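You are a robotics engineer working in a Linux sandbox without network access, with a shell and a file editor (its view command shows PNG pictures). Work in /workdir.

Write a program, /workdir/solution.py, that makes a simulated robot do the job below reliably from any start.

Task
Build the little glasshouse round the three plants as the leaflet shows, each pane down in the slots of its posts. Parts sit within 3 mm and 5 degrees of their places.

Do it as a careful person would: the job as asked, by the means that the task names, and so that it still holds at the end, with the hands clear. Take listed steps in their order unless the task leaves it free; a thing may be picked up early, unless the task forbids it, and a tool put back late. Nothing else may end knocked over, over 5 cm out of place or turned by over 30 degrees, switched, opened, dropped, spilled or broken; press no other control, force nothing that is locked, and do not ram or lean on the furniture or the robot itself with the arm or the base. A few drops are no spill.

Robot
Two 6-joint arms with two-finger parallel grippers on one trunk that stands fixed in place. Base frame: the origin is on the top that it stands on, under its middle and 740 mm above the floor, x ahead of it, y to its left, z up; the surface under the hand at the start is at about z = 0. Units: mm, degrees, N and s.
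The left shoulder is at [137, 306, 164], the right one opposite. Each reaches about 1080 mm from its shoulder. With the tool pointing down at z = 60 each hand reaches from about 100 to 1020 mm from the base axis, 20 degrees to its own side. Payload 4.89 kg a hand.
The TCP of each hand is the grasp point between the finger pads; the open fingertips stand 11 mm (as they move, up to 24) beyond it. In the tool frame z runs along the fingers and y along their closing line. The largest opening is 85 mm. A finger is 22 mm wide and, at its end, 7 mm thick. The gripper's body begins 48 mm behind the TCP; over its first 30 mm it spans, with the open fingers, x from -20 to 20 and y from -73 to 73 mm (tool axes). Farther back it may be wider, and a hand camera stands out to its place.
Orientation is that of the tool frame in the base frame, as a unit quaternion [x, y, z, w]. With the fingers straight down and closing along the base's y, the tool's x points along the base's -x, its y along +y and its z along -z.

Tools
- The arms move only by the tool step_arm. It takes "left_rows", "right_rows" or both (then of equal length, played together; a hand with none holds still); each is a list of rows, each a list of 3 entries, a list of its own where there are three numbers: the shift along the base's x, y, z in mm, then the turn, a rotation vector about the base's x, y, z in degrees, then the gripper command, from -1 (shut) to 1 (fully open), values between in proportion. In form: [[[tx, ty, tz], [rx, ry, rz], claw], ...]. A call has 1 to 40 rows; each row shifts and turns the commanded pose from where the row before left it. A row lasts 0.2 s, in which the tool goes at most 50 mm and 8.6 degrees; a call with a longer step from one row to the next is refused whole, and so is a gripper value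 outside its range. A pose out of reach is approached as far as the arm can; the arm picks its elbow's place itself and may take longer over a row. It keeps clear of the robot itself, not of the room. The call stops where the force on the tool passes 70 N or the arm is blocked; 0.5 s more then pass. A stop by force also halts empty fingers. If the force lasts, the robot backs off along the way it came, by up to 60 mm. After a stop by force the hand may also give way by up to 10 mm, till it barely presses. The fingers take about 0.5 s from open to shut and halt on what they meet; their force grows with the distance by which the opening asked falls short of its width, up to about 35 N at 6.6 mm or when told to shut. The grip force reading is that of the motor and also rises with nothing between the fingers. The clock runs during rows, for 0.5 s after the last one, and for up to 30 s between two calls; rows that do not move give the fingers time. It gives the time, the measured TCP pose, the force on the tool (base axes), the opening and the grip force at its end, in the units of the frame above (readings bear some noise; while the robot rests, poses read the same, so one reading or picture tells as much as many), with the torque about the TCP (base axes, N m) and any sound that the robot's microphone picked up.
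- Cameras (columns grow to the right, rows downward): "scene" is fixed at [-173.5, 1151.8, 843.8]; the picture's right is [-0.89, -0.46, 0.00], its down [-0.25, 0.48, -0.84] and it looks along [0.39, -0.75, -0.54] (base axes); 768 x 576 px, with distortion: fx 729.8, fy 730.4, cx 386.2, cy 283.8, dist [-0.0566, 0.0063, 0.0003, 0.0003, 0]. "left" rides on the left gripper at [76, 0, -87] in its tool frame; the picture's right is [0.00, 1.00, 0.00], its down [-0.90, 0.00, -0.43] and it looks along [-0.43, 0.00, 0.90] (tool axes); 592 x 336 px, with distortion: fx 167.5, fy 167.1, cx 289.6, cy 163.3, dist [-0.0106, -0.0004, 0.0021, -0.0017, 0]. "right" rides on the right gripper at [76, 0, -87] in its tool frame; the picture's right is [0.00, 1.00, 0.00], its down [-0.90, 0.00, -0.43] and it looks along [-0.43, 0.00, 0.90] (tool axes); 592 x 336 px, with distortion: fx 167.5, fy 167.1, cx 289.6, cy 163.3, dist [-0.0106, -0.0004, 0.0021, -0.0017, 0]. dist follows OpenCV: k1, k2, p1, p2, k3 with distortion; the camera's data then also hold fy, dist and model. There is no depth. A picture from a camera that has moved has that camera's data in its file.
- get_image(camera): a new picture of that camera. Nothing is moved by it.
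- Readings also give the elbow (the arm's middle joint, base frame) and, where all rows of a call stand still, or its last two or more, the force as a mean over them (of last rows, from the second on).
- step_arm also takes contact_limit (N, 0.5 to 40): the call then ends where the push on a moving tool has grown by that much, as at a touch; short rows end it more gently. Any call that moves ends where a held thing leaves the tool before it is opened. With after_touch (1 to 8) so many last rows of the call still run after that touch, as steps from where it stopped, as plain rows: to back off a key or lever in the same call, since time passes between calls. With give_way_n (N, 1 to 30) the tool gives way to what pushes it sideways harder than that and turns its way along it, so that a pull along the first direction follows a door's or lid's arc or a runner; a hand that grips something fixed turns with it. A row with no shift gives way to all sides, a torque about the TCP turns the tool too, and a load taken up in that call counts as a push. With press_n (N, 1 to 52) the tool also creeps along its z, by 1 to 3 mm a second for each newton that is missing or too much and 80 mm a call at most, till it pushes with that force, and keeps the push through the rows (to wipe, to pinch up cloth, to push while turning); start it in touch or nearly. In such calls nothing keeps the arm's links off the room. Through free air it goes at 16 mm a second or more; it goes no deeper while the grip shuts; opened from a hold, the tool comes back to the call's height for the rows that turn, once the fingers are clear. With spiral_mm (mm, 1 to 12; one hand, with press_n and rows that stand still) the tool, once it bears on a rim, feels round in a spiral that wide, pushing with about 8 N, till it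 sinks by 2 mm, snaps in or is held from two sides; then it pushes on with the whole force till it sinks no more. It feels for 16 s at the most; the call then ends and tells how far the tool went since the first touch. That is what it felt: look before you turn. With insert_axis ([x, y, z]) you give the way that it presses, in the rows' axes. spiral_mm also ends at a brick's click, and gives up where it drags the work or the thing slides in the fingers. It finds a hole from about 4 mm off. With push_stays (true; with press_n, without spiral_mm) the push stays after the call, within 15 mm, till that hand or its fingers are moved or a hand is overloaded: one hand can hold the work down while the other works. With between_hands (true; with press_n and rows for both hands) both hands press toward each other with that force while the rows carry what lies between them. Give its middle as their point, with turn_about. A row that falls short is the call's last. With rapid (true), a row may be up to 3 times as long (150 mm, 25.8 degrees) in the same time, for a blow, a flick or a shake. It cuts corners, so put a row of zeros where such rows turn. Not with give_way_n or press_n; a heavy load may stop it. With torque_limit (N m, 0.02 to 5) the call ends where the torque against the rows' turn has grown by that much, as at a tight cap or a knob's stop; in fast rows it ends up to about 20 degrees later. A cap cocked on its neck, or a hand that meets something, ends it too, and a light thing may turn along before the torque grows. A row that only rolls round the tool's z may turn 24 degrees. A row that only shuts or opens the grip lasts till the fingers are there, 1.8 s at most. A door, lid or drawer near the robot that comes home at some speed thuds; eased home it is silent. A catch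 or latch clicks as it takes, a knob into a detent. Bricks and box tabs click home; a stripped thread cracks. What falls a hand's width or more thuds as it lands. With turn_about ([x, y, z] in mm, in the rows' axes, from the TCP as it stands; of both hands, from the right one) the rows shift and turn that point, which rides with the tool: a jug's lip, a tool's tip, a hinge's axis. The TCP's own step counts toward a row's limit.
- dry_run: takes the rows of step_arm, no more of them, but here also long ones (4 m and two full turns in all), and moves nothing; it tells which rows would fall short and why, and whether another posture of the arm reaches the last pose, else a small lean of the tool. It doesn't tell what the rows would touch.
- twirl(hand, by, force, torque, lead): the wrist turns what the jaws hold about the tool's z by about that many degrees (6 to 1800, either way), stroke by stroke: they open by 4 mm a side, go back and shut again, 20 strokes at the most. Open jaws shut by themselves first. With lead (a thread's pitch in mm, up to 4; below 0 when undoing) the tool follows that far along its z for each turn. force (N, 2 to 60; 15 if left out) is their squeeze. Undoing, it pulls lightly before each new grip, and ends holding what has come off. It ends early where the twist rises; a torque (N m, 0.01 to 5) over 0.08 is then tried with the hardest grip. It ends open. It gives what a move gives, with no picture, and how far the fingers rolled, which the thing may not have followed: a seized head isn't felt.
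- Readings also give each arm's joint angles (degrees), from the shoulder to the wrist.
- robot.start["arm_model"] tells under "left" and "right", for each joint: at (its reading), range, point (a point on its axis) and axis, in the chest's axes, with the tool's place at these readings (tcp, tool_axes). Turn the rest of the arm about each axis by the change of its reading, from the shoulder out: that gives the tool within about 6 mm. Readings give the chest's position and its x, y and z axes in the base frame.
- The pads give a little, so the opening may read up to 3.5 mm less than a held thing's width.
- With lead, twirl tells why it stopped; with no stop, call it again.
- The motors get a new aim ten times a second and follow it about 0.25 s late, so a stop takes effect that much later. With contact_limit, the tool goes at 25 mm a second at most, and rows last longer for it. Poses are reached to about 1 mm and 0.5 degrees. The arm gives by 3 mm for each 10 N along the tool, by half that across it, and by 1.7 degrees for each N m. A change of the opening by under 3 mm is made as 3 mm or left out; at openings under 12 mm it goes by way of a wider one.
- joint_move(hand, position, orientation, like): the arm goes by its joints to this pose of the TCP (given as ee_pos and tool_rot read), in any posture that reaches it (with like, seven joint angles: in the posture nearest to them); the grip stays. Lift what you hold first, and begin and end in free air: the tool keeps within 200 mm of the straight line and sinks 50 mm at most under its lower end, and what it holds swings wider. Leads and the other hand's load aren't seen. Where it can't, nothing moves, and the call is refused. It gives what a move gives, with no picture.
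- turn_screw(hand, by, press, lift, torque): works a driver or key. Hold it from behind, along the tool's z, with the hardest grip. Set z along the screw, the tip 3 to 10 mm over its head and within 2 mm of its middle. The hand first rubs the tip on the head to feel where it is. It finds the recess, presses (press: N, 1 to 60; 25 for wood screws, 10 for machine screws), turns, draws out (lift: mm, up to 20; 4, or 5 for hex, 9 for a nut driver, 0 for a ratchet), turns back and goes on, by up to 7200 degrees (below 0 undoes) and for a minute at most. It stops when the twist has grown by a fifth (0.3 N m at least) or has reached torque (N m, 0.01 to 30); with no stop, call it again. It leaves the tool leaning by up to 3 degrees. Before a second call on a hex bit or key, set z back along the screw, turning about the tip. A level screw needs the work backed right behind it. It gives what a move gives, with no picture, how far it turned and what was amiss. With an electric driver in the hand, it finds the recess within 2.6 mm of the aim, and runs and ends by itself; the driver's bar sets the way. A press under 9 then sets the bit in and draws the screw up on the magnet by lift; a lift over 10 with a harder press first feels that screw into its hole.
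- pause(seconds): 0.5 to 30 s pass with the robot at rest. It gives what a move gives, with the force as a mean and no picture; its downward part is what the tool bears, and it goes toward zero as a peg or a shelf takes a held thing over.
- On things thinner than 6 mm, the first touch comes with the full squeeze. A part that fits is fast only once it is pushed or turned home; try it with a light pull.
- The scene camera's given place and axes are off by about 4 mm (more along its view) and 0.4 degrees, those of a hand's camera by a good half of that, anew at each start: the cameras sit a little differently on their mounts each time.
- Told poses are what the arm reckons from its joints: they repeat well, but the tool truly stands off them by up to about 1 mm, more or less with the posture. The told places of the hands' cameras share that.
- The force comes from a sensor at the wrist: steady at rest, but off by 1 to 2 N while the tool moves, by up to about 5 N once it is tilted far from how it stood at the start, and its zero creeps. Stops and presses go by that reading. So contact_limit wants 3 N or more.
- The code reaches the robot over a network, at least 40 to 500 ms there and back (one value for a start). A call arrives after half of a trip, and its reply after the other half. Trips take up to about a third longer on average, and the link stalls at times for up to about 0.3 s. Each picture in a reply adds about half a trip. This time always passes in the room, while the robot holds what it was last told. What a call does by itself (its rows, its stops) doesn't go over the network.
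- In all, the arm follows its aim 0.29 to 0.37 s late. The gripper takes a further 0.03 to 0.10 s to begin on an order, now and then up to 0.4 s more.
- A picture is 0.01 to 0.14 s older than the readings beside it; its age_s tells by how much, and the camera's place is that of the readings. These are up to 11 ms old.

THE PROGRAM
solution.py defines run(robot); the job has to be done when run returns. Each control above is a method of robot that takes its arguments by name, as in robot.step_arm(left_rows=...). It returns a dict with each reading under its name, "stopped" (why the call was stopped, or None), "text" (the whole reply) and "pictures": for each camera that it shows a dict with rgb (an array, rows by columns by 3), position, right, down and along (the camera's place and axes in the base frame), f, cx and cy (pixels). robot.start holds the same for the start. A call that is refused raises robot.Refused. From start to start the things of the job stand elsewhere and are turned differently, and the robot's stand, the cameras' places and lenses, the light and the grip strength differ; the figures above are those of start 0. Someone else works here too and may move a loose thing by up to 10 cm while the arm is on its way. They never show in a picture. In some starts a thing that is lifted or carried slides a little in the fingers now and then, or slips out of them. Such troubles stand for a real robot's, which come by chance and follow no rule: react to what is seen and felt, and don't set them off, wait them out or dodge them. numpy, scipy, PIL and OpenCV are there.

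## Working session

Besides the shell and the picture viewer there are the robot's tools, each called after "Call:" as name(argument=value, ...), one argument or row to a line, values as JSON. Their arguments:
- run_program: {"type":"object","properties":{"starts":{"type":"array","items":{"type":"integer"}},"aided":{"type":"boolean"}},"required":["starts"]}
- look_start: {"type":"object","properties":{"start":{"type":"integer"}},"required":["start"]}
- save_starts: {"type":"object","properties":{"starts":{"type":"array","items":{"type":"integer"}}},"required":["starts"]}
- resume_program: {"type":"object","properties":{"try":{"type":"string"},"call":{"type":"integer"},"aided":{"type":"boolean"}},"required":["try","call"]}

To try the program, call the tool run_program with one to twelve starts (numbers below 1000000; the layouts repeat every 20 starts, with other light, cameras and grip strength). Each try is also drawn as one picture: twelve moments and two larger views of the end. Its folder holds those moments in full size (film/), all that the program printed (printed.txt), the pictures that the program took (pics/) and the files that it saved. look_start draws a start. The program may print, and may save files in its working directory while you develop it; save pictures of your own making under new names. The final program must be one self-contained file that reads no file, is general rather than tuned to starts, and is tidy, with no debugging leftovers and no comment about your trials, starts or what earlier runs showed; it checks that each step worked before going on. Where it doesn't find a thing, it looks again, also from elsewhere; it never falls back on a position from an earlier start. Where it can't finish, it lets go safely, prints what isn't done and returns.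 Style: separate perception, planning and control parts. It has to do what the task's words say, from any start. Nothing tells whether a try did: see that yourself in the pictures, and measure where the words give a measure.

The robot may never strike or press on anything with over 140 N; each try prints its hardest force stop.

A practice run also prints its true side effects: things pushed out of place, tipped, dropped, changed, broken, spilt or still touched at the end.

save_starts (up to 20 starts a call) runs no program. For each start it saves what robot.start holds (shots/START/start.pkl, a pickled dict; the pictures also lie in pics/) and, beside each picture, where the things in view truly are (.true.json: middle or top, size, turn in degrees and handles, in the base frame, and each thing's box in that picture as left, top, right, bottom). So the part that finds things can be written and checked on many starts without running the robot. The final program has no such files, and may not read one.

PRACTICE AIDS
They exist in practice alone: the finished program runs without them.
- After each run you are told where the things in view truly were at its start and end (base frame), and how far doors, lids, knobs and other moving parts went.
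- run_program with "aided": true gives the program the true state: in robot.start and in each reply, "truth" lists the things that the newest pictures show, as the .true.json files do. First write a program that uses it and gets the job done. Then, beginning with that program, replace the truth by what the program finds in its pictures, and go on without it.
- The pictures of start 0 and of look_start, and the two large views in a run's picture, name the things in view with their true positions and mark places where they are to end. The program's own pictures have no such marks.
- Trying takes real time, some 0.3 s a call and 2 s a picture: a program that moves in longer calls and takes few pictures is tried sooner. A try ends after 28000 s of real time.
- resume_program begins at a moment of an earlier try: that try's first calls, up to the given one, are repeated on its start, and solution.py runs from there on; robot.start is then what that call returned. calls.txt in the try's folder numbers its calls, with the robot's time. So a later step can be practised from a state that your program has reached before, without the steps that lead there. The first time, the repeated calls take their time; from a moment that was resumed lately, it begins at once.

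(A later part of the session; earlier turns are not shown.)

Call:
run_program(
  starts=[0,1,2,4,5,7],
  aided=true,
)

```text
start 0: the program ran to its end; ended at 526 s after 303 calls; force stops 0; side effects: case frame is still touched; picture: runs/006_start0/film.png
truly, at the start (base frame, mm): slate plinth middle [213.0, 101.0, 12.0], turned -67.0 degrees; small maroon houseleek middle [422.0, 75.0, 31.0], turned -149.0 degrees; small spiky haworthia middle [516.0, 135.0, 33.0], turned -52.0 degrees; small red-tipped echeveria middle [492.0, 219.0, 29.0], turned -31.0 degrees; corner post middle [498.0, 451.0, 70.0], turned -90.0 degrees; corner post middle [499.0, 401.0, 70.0], turned -90.0 degrees; corner post middle [499.0, 351.0, 70.0], turned -90.0 degrees; corner post middle [499.0, 301.0, 70.0], turned -90.0 degrees; long pane middle [423.0, 369.0, 56.0], turned -93.0 degrees; long pane middle [383.0, 371.0, 56.0], turned -93.0 degrees; short pane middle [343.0, 373.0, 56.0], turned -93.0 degrees; short pane middle [303.0, 375.0, 56.0], turned -93.0 degrees; eaves frame middle [248.0, -245.0, 8.0], turned 46.0 degrees; gabled roof middle [496.0, -188.0, 39.0], turned -94.0 degrees; glasshouse leaflet middle [687.0, 1.0, 133.0], turned -90.0 degrees; corner post holder middle [499.0, 376.0, 11.0], turned -90.0 degrees
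truly, at the end (base frame, mm): slate plinth middle [213.0, 101.0, 12.0], turned -67.0 degrees; small maroon houseleek middle [193.0, 149.0, 37.0], turned 142.0 degrees; small spiky haworthia middle [213.0, 102.0, 39.0], turned 159.0 degrees; small red-tipped echeveria middle [232.0, 53.0, 35.0], turned -160.0 degrees; corner post middle [129.0, 157.0, 69.0], turned 113.0 degrees; corner post middle [196.0, 0.0, 69.0], turned 113.0 degrees; corner post middle [297.0, 43.0, 69.0], turned 113.0 degrees; corner post middle [231.0, 200.0, 69.0], turned 113.0 degrees; long pane middle [162.0, 78.0, 74.0], turned 113.0 degrees; long pane middle [264.0, 121.0, 74.0], turned 113.0 degrees; short pane middle [180.0, 178.0, 74.0], turned -157.0 degrees; short pane middle [246.0, 22.0, 74.0], turned -157.0 degrees; eaves frame middle [213.0, 98.0, 132.0], turned 113.0 degrees; gabled roof middle [496.0, -188.0, 39.0], turned -94.0 degrees; pane holder middle [361.0, 372.0, 11.0], turned -93.0 degrees; corner post holder middle [499.0, 376.0, 11.0], turned -90.0 degrees
 c [248.0, -245.0, 8.0] dyaw 0.0 tilt 0 [0.0, 16.0]
grip r t 494.4 cmd [ 287.6 -283.2   26.5] pos [287.8, -282.5, 26.4] dR [ 0.1 -0.3  0.2] F [0.1, -0.5, 0.9] M [0.1, 0.09, 0.0] gap 12.0 34.9  
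      IN eaves [ 0.6 54.7 18.3] c [248.0, -245.0, 8.0] dyaw 0.0 tilt 0 [0.0, 16.0]
go r t 495.9 cmd [ 287.6 -283.2   50. ] pos [287.1, -282.5, 50.4] dR [ 0.  -0.4  0.3] F [0.2, 0.1, -2.5] M [-0.05, -0.03, 0.01] gap 12.0 34.6  
      IN eaves [ 0.7 55.  18.2] c [247.0, -245.0, 32.0] dyaw 0.0 tilt 0 [24.0, 40.0]
go r t 498.0 cmd [ 287.6 -283.2  265. ] pos [287.4, -283.1, 265.6] dR [0.2 0.3 0.1] F [0.1, -0.1, -2.6] M [-0.02, -0.04, 0.0] gap 12.5 34.5  [('the right upper arm leant on something, up to 7 N', '')]
      IN eaves [-2.3 55.3 26. ] c [249.0, -243.0, 240.0] dyaw 1.0 tilt 30 [180.0, 300.0]
go r t 501.2 cmd [263.6 122.5 265. ] pos [263.5, 123.2, 264.4] dR [0.3 0.1 0.1] F [0.4, -0.3, -1.8] M [0.07, -0.04, 0.03] gap 12.5 34.8  
      IN eaves [-2.4 54.9 25.4] c [212.0, 104.0, 239.0] dyaw 1.0 tilt 31 [178.0, 300.0]
go r t 502.9 cmd [263.6 122.5 180. ] pos [264.2, 123.4, 181.3] dR [-0.4 -0.3  0. ] F [0.0, 0.6, 3.0] M [-0.36, -0.08, 0.01] gap 12.0 35.1  
      IN eaves [-1.4 55.1 23.2] c [213.0, 103.0, 158.0] dyaw 0.0 tilt 10 [132.0, 184.0]
settle r t 504.0 cmd [263.6 122.5 180. ] pos [263.3, 122.3, 180.3] dR [-0.1 -0.1  0.1] F [0.8, 1.3, 3.2] M [-0.31, -0.1, 0.08] gap 12.0 35.0  
      IN eaves [-1.5 55.2 23.2] c [212.0, 102.0, 157.0] dyaw 0.0 tilt 10 [132.0, 182.0]
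touch r t 507.8 cmd [263.6 122.5 140. ] pos [263.5, 123.0, 159.2] dR [ 0.2 -0.1  0. ] F [0.1, 0.3, 1.0] M [0.05, 0.02, 0.03] gap 12.0 35.1 stopped in row 14 (right hand): the force on the tool changed by as much as was asked; the commanded pose now lies on the row's line, as far along as the tool got [('stopped in row 14 (right hand)', "the force on the tool changed by as much as was asked; the commanded pose now lies on the row's line, as far along as the tool got")]
      IN eaves [-0.7 55.7 23. ] c [212.0, 102.0, 136.0] dyaw 0.0 tilt 2 [124.0, 148.0]
spiral r t 525.2 cmd [263.6 122.5 159.2] pos [264.9, 118.0, 155.4] dR [ 2.   1.  -0.4] F [0.2, 2.8, 7.0] M [0.15, -0.08, 0.02] gap 12.0 34.7  [('the right tool went since the first touch', [1.6, -4.4, -3.8])]
      IN eaves [-0.5 55.5 23.6] c [213.0, 98.0, 132.0] dyaw 0.0 tilt 0 [124.0, 141.0]
    ['clock: 525.2', "right joints allow a turn about the tool's z of: [230.0, -110.0]", 'the right tool went since the first touch: [1.6, -4.4, -3.8]']
FAIL frame

start 1: the program ran to its end; ended at 475 s after 307 calls; force stops 0; side effects: none; picture: runs/006_start1/film.png
truly, at the start (base frame, mm): slate plinth middle [296.0, -24.0, 12.0], turned -93.0 degrees; small maroon houseleek middle [129.0, -116.0, 31.0], turned -170.0 degrees; small spiky haworthia middle [463.0, -59.0, 33.0], turned -179.0 degrees; small red-tipped echeveria middle [580.0, 98.0, 29.0], turned -131.0 degrees; corner post middle [475.0, 235.0, 70.0], turned -90.0 degrees; corner post middle [475.0, 185.0, 70.0], turned -90.0 degrees; corner post middle [476.0, 135.0, 70.0], turned -90.0 degrees; corner post middle [476.0, 85.0, 70.0], turned -90.0 degrees; long pane middle [366.0, 245.0, 56.0], turned -74.0 degrees; long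 pane middle [328.0, 234.0, 56.0], turned -74.0 degrees; short pane middle [289.0, 223.0, 56.0], turned -74.0 degrees; short pane middle [251.0, 212.0, 56.0], turned -74.0 degrees; eaves frame middle [234.0, -320.0, 8.0], turned -111.0 degrees; gabled roof middle [442.0, -307.0, 39.0], turned -87.0 degrees; glasshouse leaflet middle [631.0, -184.0, 133.0], turned -90.0 degrees; corner post holder middle [475.0, 160.0, 11.0], turned -90.0 degrees
truly, at the end (base frame, mm): slate plinth middle [296.0, -24.0, 12.0], turned -93.0 degrees; small maroon houseleek middle [299.0, 28.0, 37.0], turned 161.0 degrees; small spiky haworthia middle [296.0, -25.0, 39.0], turned 127.0 degrees; small red-tipped echeveria middle [293.0, -77.0, 35.0], turned 106.0 degrees; corner post middle [246.0, 64.0, 69.0], turned -93.0 degrees; corner post middle [237.0, -106.0, 69.0], turned -93.0 degrees; corner post middle [346.0, -112.0, 69.0], turned -93.0 degrees; corner post middle [356.0, 58.0, 69.0], turned -93.0 degrees; long pane middle [242.0, -21.0, 74.0], turned -93.0 degrees; long pane middle [351.0, -28.0, 74.0], turned -93.0 degrees; short pane middle [301.0, 61.0, 74.0], turned -3.0 degrees; short pane middle [292.0, -109.0, 74.0], turned -3.0 degrees; eaves frame middle [234.0, -320.0, 8.0], turned -111.0 degrees; gabled roof middle [442.0, -307.0, 39.0], turned -87.0 degrees; potted ball-shaped echeveria middle [667.0, 375.0, 42.0], turned -88.0 degrees; pane holder middle [306.0, 228.0, 11.0], turned -74.0 degrees
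t 466.0 cmd [ 285.3 -339.7   80. ] pos [285.1, -340.0, 79.7] dR [-0.2 -0.4  0.1] F [0.0, -0.4, 0.5] M [0.06, 0.02, 0.01] gap 35.9 0.1  
settle r t 467.1 cmd [ 285.3 -339.7   80. ] pos [285.3, -339.9, 80.9] dR [-0.1  0.1  0.1] F [-0.2, -0.2, 0.3] M [0.04, -0.01, 0.01] gap 35.9 0.1  
go r t 468.9 cmd [ 285.3 -339.7   26.5] pos [286.0, -339.1, 39.2] dR [-0.1  0.1  0.1] F [-0.3, -0.2, 0.3] M [0.04, -0.04, 0.01] gap 35.9 0.0  [('right hand out of reach, approached as far as the arm can', "row 2 (row 2: the arm would meet the robot's body; short by 12.0 mm and 0.0 degrees)")]
      IN eaves [ 0.7 55.4 31.3] c [234.0, -320.0, 8.0] dyaw -180.0 tilt 0 [0.0, 16.0]
SHORT clock: 468.9
left_ee_pos: [420.4, 419.6, 330.0]
left_tool_rot: [0.001, 1.0, 0.001, 0.0]
left_wrist_force: [-0.7, -0.5, -0.3]
left_moment: [0.04, -0.11, 0.01]
left_finger_gap: 85.3
left_gripper_force: 0.1
left_joint angles: [-21.7, -21.7, 0.0, 109.8, 88.2, 90.1, -21.8]
left_elbow: [-84.1, 354.9, 558.9]
right_ee_pos: [286.0, -339.1, 39.2]
right_tool_rot: [-0.567, 0.824, 0.0, -0.001]
right_wrist_force: [-0.3, -0.2, 0.3]
right_moment: [0.04, -0.04, 0.01]
right_finger_gap: 35.9
right_gripper_force: 0.0
right_joint angles: [-14.2, -26.9, 0.0, 158.8, 131.8, 90.1, -83.2]
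right_elbow: [-125.1, -366.1, 543.0]
right hand out of reach, approached as far as the arm can: row 2 (row 2: the arm would meet the robot's body; short by 12.0 mm and 0.0 degrees)
right joints allow a turn about the tool's z of: [250.0, -90.0]
chest position: [0.1, 0.1, 164.0]
chest axes: [[1.0, 0.0, 0.0], [0.0, 1.0, 0.0], [0.0, 0.0, 1.0]]
grip r t 470.5 cmd [ 286.  -339.1   39.2] pos [285.7, -339.2, 40.0] dR [ 0.1 -0.1 -0. ] F [-0.3, -0.1, 3.1] M [0.04, -0.01, 0.0] gap 0.0 24.7  
      IN eaves [ 0.5 55.1 32. ] c [234.0, -320.0, 8.0] dyaw -180.0 tilt 0 [0.0, 16.0]
go r t 471.6 cmd [ 286.  -339.1   50. ] pos [285.6, -339.0, 50.4] dR [-0.1  0.1  0.1] F [0.3, 0.4, -0.3] M [-0.05, 0.05, -0.02] gap 0.0 27.2 stopped in row 2 (right hand): the held thing left the tool; the commanded pose is now the measured one [('stopped in row 2 (right hand)', 'the held thing left the tool; the commanded pose is now the measured one')]
      IN eaves [ 0.6 54.9 42.5] c [234.0, -320.0, 8.0] dyaw -180.0 tilt 0 [0.0, 16.0]
go r t 473.8 cmd [ 285.6 -339.   265. ] pos [285.6, -338.8, 264.7] dR [-0.1 -0.1  0.1] F [-0.6, 0.4, -0.4] M [-0.04, -0.09, -0.03] gap 0.0 26.2  
      IN eaves [  0.6  55.3 256.6] c [234.0, -320.0, 8.0] dyaw -180.0 tilt 0 [0.0, 16.0]
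FAIL lost

start 2: the program ran to its end; ended at 193 s after 139 calls; force stops 0; side effects: none; picture: runs/006_start2/film.png
truly, at the start (base frame, mm): slate plinth middle [347.0, 50.0, 12.0], turned -90.0 degrees; small maroon houseleek middle [197.0, 92.0, 31.0], turned 143.0 degrees; small spiky haworthia middle [470.0, -18.0, 33.0], turned 131.0 degrees; small red-tipped echeveria middle [530.0, 419.0, 29.0], turned -133.0 degrees; corner post middle [477.0, 342.0, 70.0], turned -95.0 degrees; corner post middle [473.0, 292.0, 70.0], turned -95.0 degrees; corner post middle [469.0, 242.0, 70.0], turned -95.0 degrees; corner post middle [465.0, 192.0, 70.0], turned -95.0 degrees; long pane middle [362.0, 275.0, 56.0], turned -122.0 degrees; long pane middle [328.0, 296.0, 56.0], turned -122.0 degrees; short pane middle [294.0, 317.0, 56.0], turned -122.0 degrees; short pane middle [261.0, 338.0, 56.0], turned -122.0 degrees; eaves frame middle [173.0, -186.0, 8.0], turned 147.0 degrees; gabled roof middle [476.0, -309.0, 39.0], turned -83.0 degrees; corner post holder middle [471.0, 267.0, 11.0], turned -95.0 degrees; potted ball-shaped echeveria middle [717.0, 475.0, 42.0], turned -88.0 degrees
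truly, at the end (base frame, mm): slate plinth middle [347.0, 50.0, 12.0], turned -90.0 degrees; small maroon houseleek middle [348.0, 102.0, 37.0], turned 99.0 degrees; small spiky haworthia middle [348.0, 50.0, 39.0], turned 76.0 degrees; small red-tipped echeveria middle [347.0, -3.0, 35.0], turned -109.0 degrees; corner post middle [292.0, 135.0, 69.0], turned 90.0 degrees; corner post middle [473.0, 292.0, 70.0], turned -95.0 degrees; corner post middle [469.0, 242.0, 70.0], turned -95.0 degrees; corner post middle [465.0, 192.0, 70.0], turned -95.0 degrees; long pane middle [362.0, 275.0, 56.0], turned -122.0 degrees; long pane middle [328.0, 296.0, 56.0], turned -122.0 degrees; short pane middle [294.0, 317.0, 56.0], turned -122.0 degrees; short pane middle [261.0, 338.0, 56.0], turned -122.0 degrees; eaves frame middle [173.0, -186.0, 8.0], turned 147.0 degrees; gabled roof middle [476.0, -309.0, 39.0], turned -83.0 degrees; corner post holder middle [471.0, 267.0, 11.0], turned -95.0 degrees; pane holder middle [310.0, 307.0, 11.0], turned -122.0 degrees
 [ 0.7 -0.2 38.5] c [292.0, 135.0, 69.0] dyaw -180.0 tilt 0 [6.0, 132.0]
go l t 176.3 cmd [292. 135. 170.] pos [291.7, 134.8, 170.3] dR [-0.1 -0.1 -0. ] F [-0.6, -0.1, -0.3] M [0.01, -0.07, 0.0] gap 40.5 0.0  
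      IN post [  0.3   0.2 101.3] c [292.0, 135.0, 69.0] dyaw -180.0 tilt 0 [6.0, 132.0]
go l t 177.7 cmd [292. 135. 265.] pos [291.7, 134.6, 265.2] dR [-0.1 -0.1 -0.2] F [-0.1, -0.2, -0.4] M [0.03, -0.01, -0.01] gap 40.5 0.1  
go l t 182.9 cmd [473. 292. 265.] pos [472.7, 291.1, 265.4] dR [-0.1 -0.1 -0.3] F [-1.2, -0.6, -0.4] M [0.09, -0.19, 0.0] gap 40.5 0.1  
go l t 184.3 cmd [473. 292. 170.] pos [472.7, 291.6, 170.2] dR [-0.1  0.1 -0.2] F [-0.5, -0.2, 0.2] M [0.02, -0.06, 0.0] gap 40.0 0.0  
go l t 185.8 cmd [473. 292. 108.] pos [473.1, 291.5, 108.3] dR [-0.1 -0.1 -0.2] F [-0.4, 0.0, 0.0] M [0.01, -0.05, 0.01] gap 40.0 0.0  
      IN post [-0.5  0.2 38.3] c [473.0, 292.0, 70.0] dyaw -180.0 tilt 0 [7.0, 133.0]
settle l t 186.7 cmd [473. 292. 108.] pos [472.5, 292.4, 108.3] dR [-0.1 -0.1 -0.2] F [-0.1, -0.1, 0.0] M [0.01, -0.01, 0.0] gap 40.0 0.2  
      IN post [ 0.3 -0.5 38.3] c [473.0, 292.0, 70.0] dyaw -180.0 tilt 0 [7.0, 133.0]
settle l t 187.7 cmd [473. 292. 108.] pos [473.2, 291.4, 107.3] dR [-0.1 -0.1 -0.2] F [-0.4, 0.1, 0.1] M [0.0, -0.05, 0.02] gap 40.5 0.1  
      IN post [-0.6  0.3 37.3] c [473.0, 292.0, 70.0] dyaw -180.0 tilt 0 [7.0, 133.0]
settle l t 188.7 cmd [473. 292. 108.] pos [472.8, 292.4, 108.4] dR [0.3 0.3 0.3] F [-0.4, 0.2, 0.0] M [-0.03, -0.04, 0.01] gap 40.5 0.2  
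      IN post [ 0.6 -0.5 38.4] c [473.0, 292.0, 70.0] dyaw -180.0 tilt 0 [7.0, 133.0]
grip l t 190.0 cmd [473. 292. 108.] pos [472.8, 292.3, 108.5] dR [0.3 0.3 0.3] F [-0.3, 0.0, 0.2] M [-0.02, -0.02, 0.01] gap 20.0 32.6  
      IN post [ 0.5 -0.5 38.5] c [473.0, 292.0, 70.0] dyaw -180.0 tilt 0 [7.0, 133.0]
go l t 191.4 cmd [473. 292. 135.] pos [472.7, 292.4, 135.2] dR [0.3 0.3 0.3] F [-0.3, -0.2, -1.4] M [0.03, -0.02, -0.01] gap 20.0 32.8  
      IN post [ 1.7 -0.8 60.2] c [473.0, 291.0, 75.0] dyaw -180.0 tilt 0 [11.0, 138.0]
go l t 192.7 cmd [473. 292. 265.] pos [472.9, 292.3, 246.7] dR [0.3 0.1 0.3] F [-0.6, -0.3, -0.7] M [0.05, -0.07, 0.0] gap 0.0 24.8 stopped in row 4 (left hand): the held thing left the tool; the commanded pose is now the measured one [('stopped in row 4 (left hand)', 'the held thing left the tool; the commanded pose is now the measured one')]
      IN post [  2.3  -0.7 176.7] c [473.0, 291.0, 70.0] dyaw -180.0 tilt 0 [7.0, 133.0]
FAIL lost

start 4: the program ran to its end; ended at 482 s after 334 calls; force stops 0; side effects: none; picture: runs/006_start4/film.png
truly, at the start (base frame, mm): slate plinth middle [274.0, -60.0, 12.0], turned -124.0 degrees; small maroon houseleek middle [454.0, -130.0, 31.0], turned 105.0 degrees; small spiky haworthia middle [489.0, -6.0, 33.0], turned -77.0 degrees; small red-tipped echeveria middle [469.0, 95.0, 29.0], turned 71.0 degrees; corner post middle [505.0, 353.0, 70.0], turned -91.0 degrees; corner post middle [505.0, 303.0, 70.0], turned -91.0 degrees; corner post middle [504.0, 253.0, 70.0], turned -91.0 degrees; corner post middle [504.0, 203.0, 70.0], turned -91.0 degrees; long pane middle [349.0, 287.0, 56.0], turned -65.0 degrees; long pane middle [312.0, 270.0, 56.0], turned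 -65.0 degrees; short pane middle [276.0, 253.0, 56.0], turned -65.0 degrees; short pane middle [240.0, 236.0, 56.0], turned -65.0 degrees; eaves frame middle [260.0, -330.0, 8.0], turned 138.0 degrees; gabled roof middle [498.0, -292.0, 39.0], turned -86.0 degrees; glasshouse leaflet middle [683.0, -173.0, 133.0], turned -90.0 degrees; corner post holder middle [505.0, 278.0, 11.0], turned -91.0 degrees
truly, at the end (base frame, mm): slate plinth middle [274.0, -60.0, 12.0], turned -124.0 degrees; small maroon houseleek middle [303.0, -16.0, 37.0], turned 34.0 degrees; small spiky haworthia middle [274.0, -60.0, 39.0], turned -169.0 degrees; small red-tipped echeveria middle [245.0, -104.0, 35.0], turned 10.0 degrees; corner post middle [276.0, 42.0, 69.0], turned 56.0 degrees; corner post middle [181.0, -100.0, 69.0], turned 56.0 degrees; corner post middle [272.0, -161.0, 69.0], turned -124.0 degrees; corner post middle [367.0, -20.0, 69.0], turned -124.0 degrees; long pane middle [229.0, -29.0, 74.0], turned -124.0 degrees; long pane middle [320.0, -91.0, 74.0], turned -124.0 degrees; short pane middle [322.0, 10.0, 74.0], turned -34.0 degrees; short pane middle [226.0, -131.0, 74.0], turned -34.0 degrees; eaves frame middle [274.0, -60.0, 132.0], turned -124.0 degrees; gabled roof middle [275.0, -60.0, 172.0], turned 56.0 degrees; corner post holder middle [505.0, 278.0, 11.0], turned -91.0 degrees; pane holder middle [292.0, 260.0, 11.0], turned -65.0 degrees
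465.6 cmd [ 498. -292.  265.] pos [498.1, -292.1, 265.4] dR [ 0.   0.  -0.1] F [0.7, -0.1, -2.3] M [0.03, 0.09, -0.01] gap 14.1 40.4  
      IN roof [-0.9 -0.2 46.4] c [498.0, -293.0, 219.0] dyaw 0.0 tilt 0 [180.0, 258.0]
go r t 470.0 cmd [274. -60. 265.] pos [273.4, -60.4, 264.6] dR [-0.   0.3 -0.1] F [1.1, -0.5, -1.7] M [0.09, 0.15, 0.02] gap 14.1 40.5  
      IN roof [-0.3  0.4 55.6] c [273.0, -60.0, 209.0] dyaw 0.0 tilt 0 [169.0, 249.0]
go r t 471.1 cmd [274. -60. 240.] pos [273.7, -60.0, 239.9] dR [-0.   0.3 -0.1] F [1.1, 0.2, -1.8] M [-0.02, 0.15, 0.03] gap 14.1 40.9  
      IN roof [ 0.2  0.4 55.9] c [273.0, -60.0, 184.0] dyaw 0.0 tilt 0 [144.0, 224.0]
settle r t 472.1 cmd [274. -60. 240.] pos [273.7, -60.0, 240.0] dR [-0.   0.3 -0.1] F [1.1, 0.3, -1.8] M [-0.04, 0.16, 0.03] gap 14.1 40.8  
      IN roof [ 0.2  0.4 56. ] c [273.0, -60.0, 184.0] dyaw 0.0 tilt 0 [145.0, 224.0]
settle r t 473.0 cmd [274. -60. 240.] pos [274.3, -59.4, 240.6] dR [ 0.4 -0.2 -0.1] F [1.4, 0.0, -1.9] M [0.01, 0.18, 0.02] gap 14.1 40.9  
      IN roof [-0.3 -0.4 55.6] c [275.0, -59.0, 185.0] dyaw 0.0 tilt 0 [146.0, 224.0]
settle r t 473.9 cmd [274. -60. 240.] pos [274.1, -61.1, 239.4] dR [-0.3 -0.2  0.2] F [1.2, 0.0, -1.6] M [0.0, 0.17, 0.02] gap 14.1 40.7  
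      IN roof [-0.2  0.4 55.4] c [274.0, -61.0, 184.0] dyaw 0.0 tilt 1 [144.0, 224.0]
touch r t 476.5 cmd [274. -60. 205.] pos [274.7, -60.4, 228.3] dR [-0.1 -0.2  0.2] F [0.4, -0.3, -0.9] M [0.17, 0.06, 0.02] gap 14.1 40.9 stopped in row 10 (right hand): the force on the tool changed by as much as was asked; the commanded pose now lies on the row's line, as far along as the tool got [('stopped in row 10 (right hand)', "the force on the tool changed by as much as was asked; the commanded pose now lies on the row's line, as far along as the tool got")]
      IN roof [-0.5  0.2 55.3] c [275.0, -60.0, 173.0] dyaw 0.0 tilt 0 [133.0, 212.0]
grip r t 477.7 cmd [274.  -60.  228.3] pos [273.7, -60.8, 228.0] dR [-0.1 -0.2  0.2] F [0.3, -0.3, -0.3] M [0.06, 0.04, 0.02] gap 40.5 0.1  
      IN roof [-1.4 -0.4 56. ] c [275.0, -60.0, 172.0] dyaw 0.0 tilt 0 [133.0, 211.0]
go r t 478.8 cmd [274. -60. 290.] pos [274.2, -60.6, 289.7] dR [-0.1 -0.2  0.2] F [1.0, -0.2, -0.2] M [0.04, 0.14, 0.0] gap 40.5 0.1  
      IN roof [ -1.    0.2 117.7] c [275.0, -60.0, 172.0] dyaw 0.0 tilt 0 [133.0, 211.0]
go r t 481.4 cmd [ 420. -380.  330.] pos [419.7, -380.7, 329.3] dR [-0.3  0.2  0.2] F [0.8, 0.1, -0.2] M [-0.01, 0.12, 0.02] gap 85.2 0.1  
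DONE

start 5: the program ran to its end; ended at 467 s after 310 calls; force stops 1, the hardest at 74 N; side effects: none; picture: runs/006_start5/film.png
truly, at the start (base frame, mm): slate plinth middle [235.0, 95.0, 12.0], turned 42.0 degrees; small maroon houseleek middle [501.0, 99.0, 31.0], turned -2.0 degrees; small spiky haworthia middle [461.0, 204.0, 33.0], turned -82.0 degrees; small red-tipped echeveria middle [610.0, 271.0, 29.0], turned 8.0 degrees; corner post middle [497.0, 425.0, 70.0], turned -90.0 degrees; corner post middle [497.0, 375.0, 70.0], turned -90.0 degrees; corner post middle [497.0, 325.0, 70.0], turned -90.0 degrees; corner post middle [497.0, 275.0, 70.0], turned -90.0 degrees; long pane middle [442.0, 352.0, 56.0], turned -90.0 degrees; long pane middle [402.0, 352.0, 56.0], turned -90.0 degrees; short pane middle [362.0, 352.0, 56.0], turned -90.0 degrees; short pane middle [322.0, 352.0, 56.0], turned -90.0 degrees; eaves frame middle [184.0, -183.0, 8.0], turned 155.0 degrees; gabled roof middle [502.0, -157.0, 39.0], turned -91.0 degrees; corner post holder middle [497.0, 350.0, 11.0], turned -90.0 degrees; pane holder middle [380.0, 352.0, 11.0], turned -90.0 degrees
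truly, at the end (base frame, mm): slate plinth middle [235.0, 95.0, 12.0], turned 42.0 degrees; small maroon houseleek middle [196.0, 60.0, 37.0], turned 142.0 degrees; small spiky haworthia middle [235.0, 94.0, 39.0], turned -98.0 degrees; small red-tipped echeveria middle [274.0, 130.0, 35.0], turned 116.0 degrees; corner post middle [209.0, -3.0, 69.0], turned 42.0 degrees; corner post middle [335.0, 111.0, 69.0], turned -138.0 degrees; corner post middle [261.0, 193.0, 69.0], turned -138.0 degrees; corner post middle [135.0, 79.0, 69.0], turned -138.0 degrees; long pane middle [272.0, 54.0, 74.0], turned -138.0 degrees; long pane middle [199.0, 136.0, 74.0], turned -138.0 degrees; short pane middle [171.0, 38.0, 74.0], turned 132.0 degrees; short pane middle [299.0, 152.0, 74.0], turned 132.0 degrees; eaves frame middle [179.0, -188.0, 8.0], turned 153.0 degrees; gabled roof middle [502.0, -157.0, 39.0], turned -91.0 degrees; pane holder middle [380.0, 352.0, 11.0], turned -90.0 degrees; corner post holder middle [497.0, 350.0, 11.0], turned -90.0 degrees
1   80. ] pos [259.3, -194.5, 79.0] dR [0.  0.1 0. ] F [0.8, 0.0, 0.4] M [-0.03, 0.11, -0.01] gap 36.0 0.1  [('hardest press of base, trunk or arm so far', '89 N'), ('stops so far', 1)]
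settle r t 459.9 cmd [ 260.  -195.1   80. ] pos [260.7, -195.3, 80.1] dR [0.  0.1 0. ] F [0.6, -0.1, 0.2] M [-0.02, 0.08, -0.01] gap 36.0 0.1  [('hardest press of base, trunk or arm so far', '89 N'), ('stops so far', 1)]
settle r t 460.9 cmd [ 260.  -195.1   80. ] pos [260.1, -195.4, 80.1] dR [ 0.1 -0.4 -0.1] F [0.7, -0.3, -0.2] M [0.01, 0.1, 0.0] gap 36.0 0.0  [('hardest press of base, trunk or arm so far', '89 N'), ('stops so far', 1)]
go r t 462.4 cmd [ 260.  -195.1   26.5] pos [260.2, -195.4, 38.8] dR [ 0.   0.  -0.1] F [0.9, -0.6, 3.7] M [0.02, 0.11, -0.01] gap 36.0 0.1 stopped in row 3 (right hand): the force on the tool passed its limit at 74 N (the readings are from after the stop); the commanded pose is now the measured one [('hardest press of base, trunk or arm so far', '89 N'), ('stops so far', '2, the hardest at 74 N'), ('stopped in row 3 (right hand)', 'the force on the tool passed its limit at 74 N (the readings are from after the stop); the commanded pose is now the measured one')]
      IN eaves [ 76.6 -23.2  30.8] c [181.0, -184.0, 8.0] dyaw -180.0 tilt 0 [0.0, 16.0]
grip r t 463.8 cmd [ 260.2 -195.4   38.8] pos [260.4, -195.2, 39.7] dR [-0.  -0.1 -0.1] F [-0.3, -1.1, 6.0] M [0.05, 0.11, -0.01] gap 0.0 20.8  [('hardest press of base, trunk or arm so far', '89 N'), ('stops so far', '2, the hardest at 74 N')]
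      IN eaves [ 76.8 -28.   31.5] c [179.0, -188.0, 8.0] dyaw 178.0 tilt 0 [0.0, 16.0]
go r t 464.7 cmd [ 260.2 -195.4   50. ] pos [259.8, -195.1, 49.2] dR [0. 0. 0.] F [0.4, -0.5, 0.0] M [0.04, 0.05, -0.01] gap 0.0 22.9 stopped in row 2 (right hand): the held thing left the tool; the commanded pose is now the measured one [('hardest press of base, trunk or arm so far', '89 N'), ('stops so far', '2, the hardest at 74 N'), ('stopped in row 2 (right hand)', 'the held thing left the tool; the commanded pose is now the measured one')]
      IN eaves [ 76.3 -27.7  41.2] c [179.0, -188.0, 8.0] dyaw 178.0 tilt 0 [0.0, 16.0]
go r t 466.7 cmd [ 259.8 -195.1  265. ] pos [259.8, -195.2, 265.4] dR [ 0.1 -0.1 -0.1] F [0.6, 0.2, -0.2] M [-0.05, 0.09, -0.01] gap 0.0 22.8  [('hardest press of base, trunk or arm so far', '89 N'), ('stops so far', '2, the hardest at 74 N')]
      IN eaves [ 76.6 -28.3 257.2] c [179.0, -188.0, 8.0] dyaw 178.0 tilt 0 [0.0, 16.0]
FAIL lost

start 7: the program ran to its end; ended at 459 s after 333 calls; force stops 0; side effects: none; picture: runs/006_start7/film.png
truly, at the start (base frame, mm): slate plinth middle [239.0, 46.0, 12.0], turned 6.0 degrees; small maroon houseleek middle [557.0, 189.0, 31.0], turned 130.0 degrees; small spiky haworthia middle [511.0, 356.0, 33.0], turned 109.0 degrees; small red-tipped echeveria middle [445.0, 3.0, 29.0], turned -23.0 degrees; corner post middle [481.0, 273.0, 70.0], turned -92.0 degrees; corner post middle [479.0, 223.0, 70.0], turned -92.0 degrees; corner post middle [477.0, 173.0, 70.0], turned -92.0 degrees; corner post middle [475.0, 123.0, 70.0], turned -92.0 degrees; long pane middle [409.0, 260.0, 56.0], turned -94.0 degrees; long pane middle [370.0, 263.0, 56.0], turned -94.0 degrees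; short pane middle [330.0, 266.0, 56.0], turned -94.0 degrees; short pane middle [290.0, 269.0, 56.0], turned -94.0 degrees; eaves frame middle [171.0, -222.0, 8.0], turned 173.0 degrees; gabled roof middle [486.0, -165.0, 39.0], turned -105.0 degrees; potted yellow-green haworthia middle [732.0, 330.0, 39.0], turned -81.0 degrees; potted ball-shaped echeveria middle [717.0, 425.0, 42.0], turned -88.0 degrees
truly, at the end (base frame, mm): slate plinth middle [239.0, 46.0, 12.0], turned 6.0 degrees; small maroon houseleek middle [187.0, 41.0, 37.0], turned -73.0 degrees; small spiky haworthia middle [240.0, 45.0, 39.0], turned -128.0 degrees; small red-tipped echeveria middle [290.0, 52.0, 35.0], turned 37.0 degrees; corner post middle [160.0, -18.0, 69.0], turned -174.0 degrees; corner post middle [329.0, 1.0, 69.0], turned 6.0 degrees; corner post middle [317.0, 110.0, 69.0], turned 6.0 degrees; corner post middle [148.0, 91.0, 69.0], turned 6.0 degrees; long pane middle [244.0, -9.0, 74.0], turned 6.0 degrees; long pane middle [233.0, 101.0, 74.0], turned 6.0 degrees; short pane middle [154.0, 37.0, 74.0], turned -84.0 degrees; short pane middle [324.0, 55.0, 74.0], turned -84.0 degrees; eaves frame middle [239.0, 46.0, 132.0], turned -174.0 degrees; gabled roof middle [238.0, 46.0, 172.0], turned -174.0 degrees; pane holder middle [348.0, 265.0, 11.0], turned -94.0 degrees; corner post holder middle [478.0, 198.0, 11.0], turned -92.0 degrees
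  85.] pos [486.1, -164.9, 84.9] dR [ 0.1 -0.2 -0.1] F [-0.3, 1.4, -0.1] M [-0.19, -0.03, 0.02] gap 40.5 0.1  
      IN roof [ 0.3  0.2 45.9] c [486.0, -165.0, 39.0] dyaw -180.0 tilt 0 [0.0, 78.0]
grip r t 443.4 cmd [ 486. -165.   85.] pos [486.1, -164.9, 85.1] dR [ 0.2 -0.3 -0.1] F [-0.8, 1.0, 2.3] M [-0.34, 0.01, -0.03] gap 14.1 31.1  
      IN roof [ 0.6  1.2 46.1] c [485.0, -165.0, 39.0] dyaw -180.0 tilt 0 [0.0, 78.0]
go r t 444.7 cmd [ 486. -165.  110.] pos [485.9, -164.8, 109.6] dR [ 0.1 -0.2 -0.1] F [0.3, 1.1, -1.7] M [-0.14, 0.06, -0.01] gap 14.1 30.9  
      IN roof [ 0.6  0.9 45.6] c [485.0, -165.0, 64.0] dyaw -180.0 tilt 0 [25.0, 103.0]
go r t 446.2 cmd [ 486. -165.  265.] pos [485.4, -164.9, 265.4] dR [ 0.1 -0.2 -0.1] F [-0.2, -0.1, -2.3] M [0.01, -0.05, -0.01] gap 14.1 31.0  
      IN roof [ 0.3  0.5 46.4] c [485.0, -165.0, 219.0] dyaw -180.0 tilt 0 [180.0, 259.0]
go r t 448.7 cmd [239.  46. 265.] pos [238.7, 46.5, 264.6] dR [ 0.4 -0.2 -0.2] F [0.3, 0.0, -1.9] M [0.01, 0.05, 0.0] gap 14.1 30.7  
      IN roof [ 0.8  0.3 45.6] c [238.0, 47.0, 219.0] dyaw -180.0 tilt 0 [179.0, 258.0]
go r t 449.8 cmd [239.  46. 240.] pos [239.3, 46.3, 239.8] dR [ 0.2 -0.1 -0. ] F [0.0, 0.5, -1.4] M [-0.05, 0.01, -0.01] gap 14.1 30.4  
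      IN roof [ 1.4 -0.3 45.8] c [238.0, 46.0, 194.0] dyaw -180.0 tilt 0 [154.0, 233.0]
touch r t 453.5 cmd [239.  46. 205.] pos [239.0, 46.3, 218.1] dR [ 0.1 -0.2 -0.2] F [-0.2, 0.2, -1.5] M [-0.05, -0.08, -0.01] gap 14.1 30.6 stopped in row 15 (right hand): the force on the tool changed by as much as was asked; the commanded pose now lies on the row's line, as far along as the tool got [('stopped in row 15 (right hand)', "the force on the tool changed by as much as was asked; the commanded pose now lies on the row's line, as far along as the tool got")]
      IN roof [ 1.2 -0.3 46.1] c [238.0, 46.0, 172.0] dyaw -180.0 tilt 0 [133.0, 211.0]
grip r t 454.6 cmd [239.   46.  218.1] pos [239.0, 46.5, 218.0] dR [ 0.1 -0.2 -0. ] F [-0.4, 0.4, -0.4] M [-0.03, -0.06, 0.0] gap 40.5 0.0  
      IN roof [ 1.2 -0.5 46. ] c [238.0, 46.0, 172.0] dyaw -180.0 tilt 0 [133.0, 211.0]
go r t 455.7 cmd [239.  46. 290.] pos [238.8, 46.4, 290.5] dR [ 0.1 -0.3 -0. ] F [-0.1, 0.5, -0.3] M [-0.05, -0.02, 0.0] gap 40.5 0.1  
      IN roof [  1.6  -0.5 118.5] c [238.0, 46.0, 172.0] dyaw -180.0 tilt 0 [133.0, 211.0]
go r t 459.0 cmd [ 420. -380.  330.] pos [419.8, -380.4, 329.4] dR [ 0.3  0.2 -0.1] F [-0.3, 0.1, 0.1] M [-0.02, -0.05, 0.0] gap 85.1 0.0  
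DONE
```

```bash
cd /workdir; cat > tmp/slips.py <<'E'
import re,sys,numpy as np
for f in sys.argv[1:]:
    print(f)
    prev=None; last=''
    for l in open(f):
        if l.startswith('MOVED') : print('  ',l.strip())
        m=re.match(r'\s+IN (.*?) \[(.*?)\] c .* dyaw (\S+) tilt (\d+)',l)
        if m:
            v=np.array(m[2].split(),float); gf=re.search(r'gap (\S+) (\S+)',last); held=float(gf[2])>8
            if prev and prev[0]==m[1] and prev[3] and held and (np.abs(v-prev[1]).max()>2 or abs(int(m[4])-prev[2])>1): print('  SLIP',m[1],prev[1],'->',v,'tilt',prev[2],m[4],'|',last[:62],gf[0])
            prev=(m[1],v,int(m[4]),held)
        else:
            last=l
            if l.startswith('spiral'): print('  ',l[:70],l[-60:].strip())
            if l.startswith('grip') and False: print(l)
E
python3 tmp/slips.py runs/006_start*/printed.txt; grep -n -m3 -B1 -i "press\|leant\|limit" runs/006_start5/printed.txt | cut -c1-420; grep -h -o "[a-z ]*leant[^']*" runs/006*/printed.txt | sort | uniq -c
```

```text
runs/006_start0/printed.txt
   MOVED corner post [499.0, 401.0, 70.0] -90.0 [498.0, 401.0, 70.0] -89.0 t 211.7
   spiral l t 249.9 cmd [195.6   1.3 121.9] pos [195.5, 1.9, 105.4] dR [  left tool went since the first touch', [-0.6, 1.4, -1.6])]
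  SLIP eaves [ 0.7 55.  18.2] -> [-2.3 55.3 26. ] tilt 0 30 | go r t 498.0 cmd [ 287.6 -283.2  265. ] pos [287.4, -283.1, 26 gap 12.5 34.5
  SLIP eaves [-2.4 54.9 25.4] -> [-1.4 55.1 23.2] tilt 31 10 | go r t 502.9 cmd [263.6 122.5 180. ] pos [264.2, 123.4, 181.3] gap 12.0 35.1
  SLIP eaves [-1.5 55.2 23.2] -> [-0.7 55.7 23. ] tilt 10 2 | touch r t 507.8 cmd [263.6 122.5 140. ] pos [263.5, 123.0, 159 gap 12.0 35.1
   spiral r t 525.2 cmd [263.6 122.5 159.2] pos [264.9, 118.0, 155.4] dR  right tool went since the first touch', [1.6, -4.4, -3.8])]
  SLIP eaves [-0.7 55.7 23. ] -> [-0.5 55.5 23.6] tilt 2 0 | spiral r t 525.2 cmd [263.6 122.5 159.2] pos [264.9, 118.0, 15 gap 12.0 34.7
runs/006_start1/printed.txt
   MOVED small maroon houseleek [129.0, -116.0, 31.0] -170.0 [169.0, -63.0, 31.0] -168.0 t 86.9
   MOVED corner post [476.0, 135.0, 70.0] -90.0 [475.0, 135.0, 70.0] -90.0 t 251.3
  SLIP eaves [ 0.5 55.1 32. ] -> [ 0.6 54.9 42.5] tilt 0 0 | go r t 471.6 cmd [ 286.  -339.1   50. ] pos [285.6, -339.0, 50 gap 0.0 27.2
  SLIP eaves [ 0.6 54.9 42.5] -> [  0.6  55.3 256.6] tilt 0 0 | go r t 473.8 cmd [ 285.6 -339.   265. ] pos [285.6, -338.8, 26 gap 0.0 26.2
runs/006_start2/printed.txt
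  SLIP small red-tipped echeveria [ 0.6  0.8 12.7] -> [ 0.6  0.4 16.6] tilt 0 0 | go l t 129.8 cmd [530. 419. 200.] pos [530.3, 418.6, 199.6] dR gap 43.5 18.3
  SLIP post [ 0.5 -0.5 38.5] -> [ 1.7 -0.8 60.2] tilt 0 0 | go l t 191.4 cmd [473. 292. 135.] pos [472.7, 292.4, 135.2] dR gap 20.0 32.8
  SLIP post [ 1.7 -0.8 60.2] -> [  2.3  -0.7 176.7] tilt 0 0 | go l t 192.7 cmd [473. 292. 265.] pos [472.9, 292.3, 246.7] dR gap 0.0 24.8
runs/006_start4/printed.txt
   MOVED corner post [504.0, 253.0, 70.0] -91.0 [505.0, 253.0, 70.0] -91.0 t 213.8
   spiral l t 255.1 cmd [ 272.1 -161.2  121.8] pos [272.2, -160.8, 106.3] left tool went since the first touch', [-0.5, 0.1, -0.6])]
   MOVED corner post [504.0, 203.0, 70.0] -91.0 [503.0, 203.0, 70.0] -91.0 t 262.6
  SLIP post [-0.3 -0.2 38.2] -> [-0.4  0.7 41.1] tilt 0 0 | go l t 275.9 cmd [367.1 -20.3 145. ] pos [366.7, -20.4, 145.1] gap 20.1 40.8
   MOVED long pane [312.0, 270.0, 56.0] -65.0 [313.0, 270.0, 56.0] -65.0 t 320.6
  SLIP eaves [ -0.5 -55.3  18.3] -> [ -0.5 -54.6  20. ] tilt 0 2 | go r t 439.0 cmd [ 296.8 -289.1  265. ] pos [297.1, -289.2, 26 gap 12.3 40.6
  SLIP eaves [ -0.5 -54.6  20. ] -> [ -0.8 -54.8  22.1] tilt 2 1 | go r t 442.3 cmd [228.4 -29.2 265. ] pos [228.3, -28.9, 265.3] gap 12.0 40.9
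  SLIP roof [-0.9 -0.2 46.4] -> [-0.3  0.4 55.6] tilt 0 0 | go r t 470.0 cmd [274. -60. 265.] pos [273.4, -60.4, 264.6] dR gap 14.1 40.5
runs/006_start5/printed.txt
  SLIP post [-0.4  0.  38.2] -> [-0.4  0.  40.8] tilt 0 0 | go l t 223.5 cmd [335. 111. 265.] pos [334.7, 110.8, 264.8] dR gap 19.9 30.3
   spiral l t 247.1 cmd [335.  111.  124.6] pos [329.0, 111.2, 109.0] dR  left tool went since the first touch', [-5.8, 0.3, -0.8])]
  SLIP post [-0.4 -0.1 40.6] -> [-0.8 -0.5 39. ] tilt 0 4 | spiral l t 247.1 cmd [335.  111.  124.6] pos [329.0, 111.2, 10 gap 19.9 30.7
   spiral l t 307.5 cmd [135.   79.  122.3] pos [134.8, 78.4, 106.7] dR [ om two sides; the commanded pose is now the measured one')]
  SLIP pane [-0.5  0.3 41.9] -> [ 0.   0.1 44.8] tilt 0 0 | go l t 434.6 cmd [298.2 151.9 265. ] pos [298.8, 152.0, 264.8] gap 4.1 26.5
  SLIP eaves [ 76.8 -28.   31.5] -> [ 76.3 -27.7  41.2] tilt 0 0 | go r t 464.7 cmd [ 260.2 -195.4   50. ] pos [259.8, -195.1, 49 gap 0.0 22.9
  SLIP eaves [ 76.3 -27.7  41.2] -> [ 76.6 -28.3 257.2] tilt 0 0 | go r t 466.7 cmd [ 259.8 -195.1  265. ] pos [259.8, -195.2, 26 gap 0.0 22.8
runs/006_start7/printed.txt
   MOVED small spiky haworthia [511.0, 356.0, 33.0] 109.0 [585.0, 319.0, 33.0] 109.0 t 108.2
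   spiral l t 216.3 cmd [3.293e+02 2.000e-01 1.234e+02] pos [329.2, -0.6, om two sides; the commanded pose is now the measured one')]
383-go r t 453.6 cmd [ 420. -380.  265.] pos [420.5, -380.4, 265.1] dR [ 0.1 -0.2 -0.3] F [0.2, -0.3, 0.1] M [0.01, 0.03, 0.02] gap 85.2 0.1  
384:go r t 455.9 cmd [ 207.2 -133.2  265. ] pos [260.0, -195.1, 264.2] dR [-0.4 -0.6  5. ] F [0.7, -0.2, 0.1] M [0.0, 0.1, 0.0] gap 36.0 0.0 stopped in row 9 (right hand): the arm was blocked (forearm on something outside); the commanded pose is now the measured one [('the right forearm leant on something, up to 128 N', ''), ('hardest press of base, trunk or arm so far', '89 N'), ('stops so far', 1), ('stopped in row
385:go r t 457.9 cmd [ 260.  -195.1   80. ] pos [259.8, -195.6, 80.4] dR [-0.3 -0.5  5. ] F [0.9, -0.1, 0.4] M [-0.01, 0.11, -0.02] gap 36.0 0.0  [('the right forearm leant on something, up to 42 N', ''), ('hardest press of base, trunk or arm so far', '89 N'), ('stops so far', 1)]
386:settle r t 458.9 cmd [ 260.  -195.1   80. ] pos [259.3, -194.5, 79.0] dR [0.  0.1 0. ] F [0.8, 0.0, 0.4] M [-0.03, 0.11, -0.01] gap 36.0 0.1  [('hardest press of base, trunk or arm so far', '89 N'), ('stops so far', 1)]
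      1 the right forearm leant on something, up to 128 N
      1 the right forearm leant on something, up to 42 N
      1 the right upper arm leant on something, up to 7 N
```

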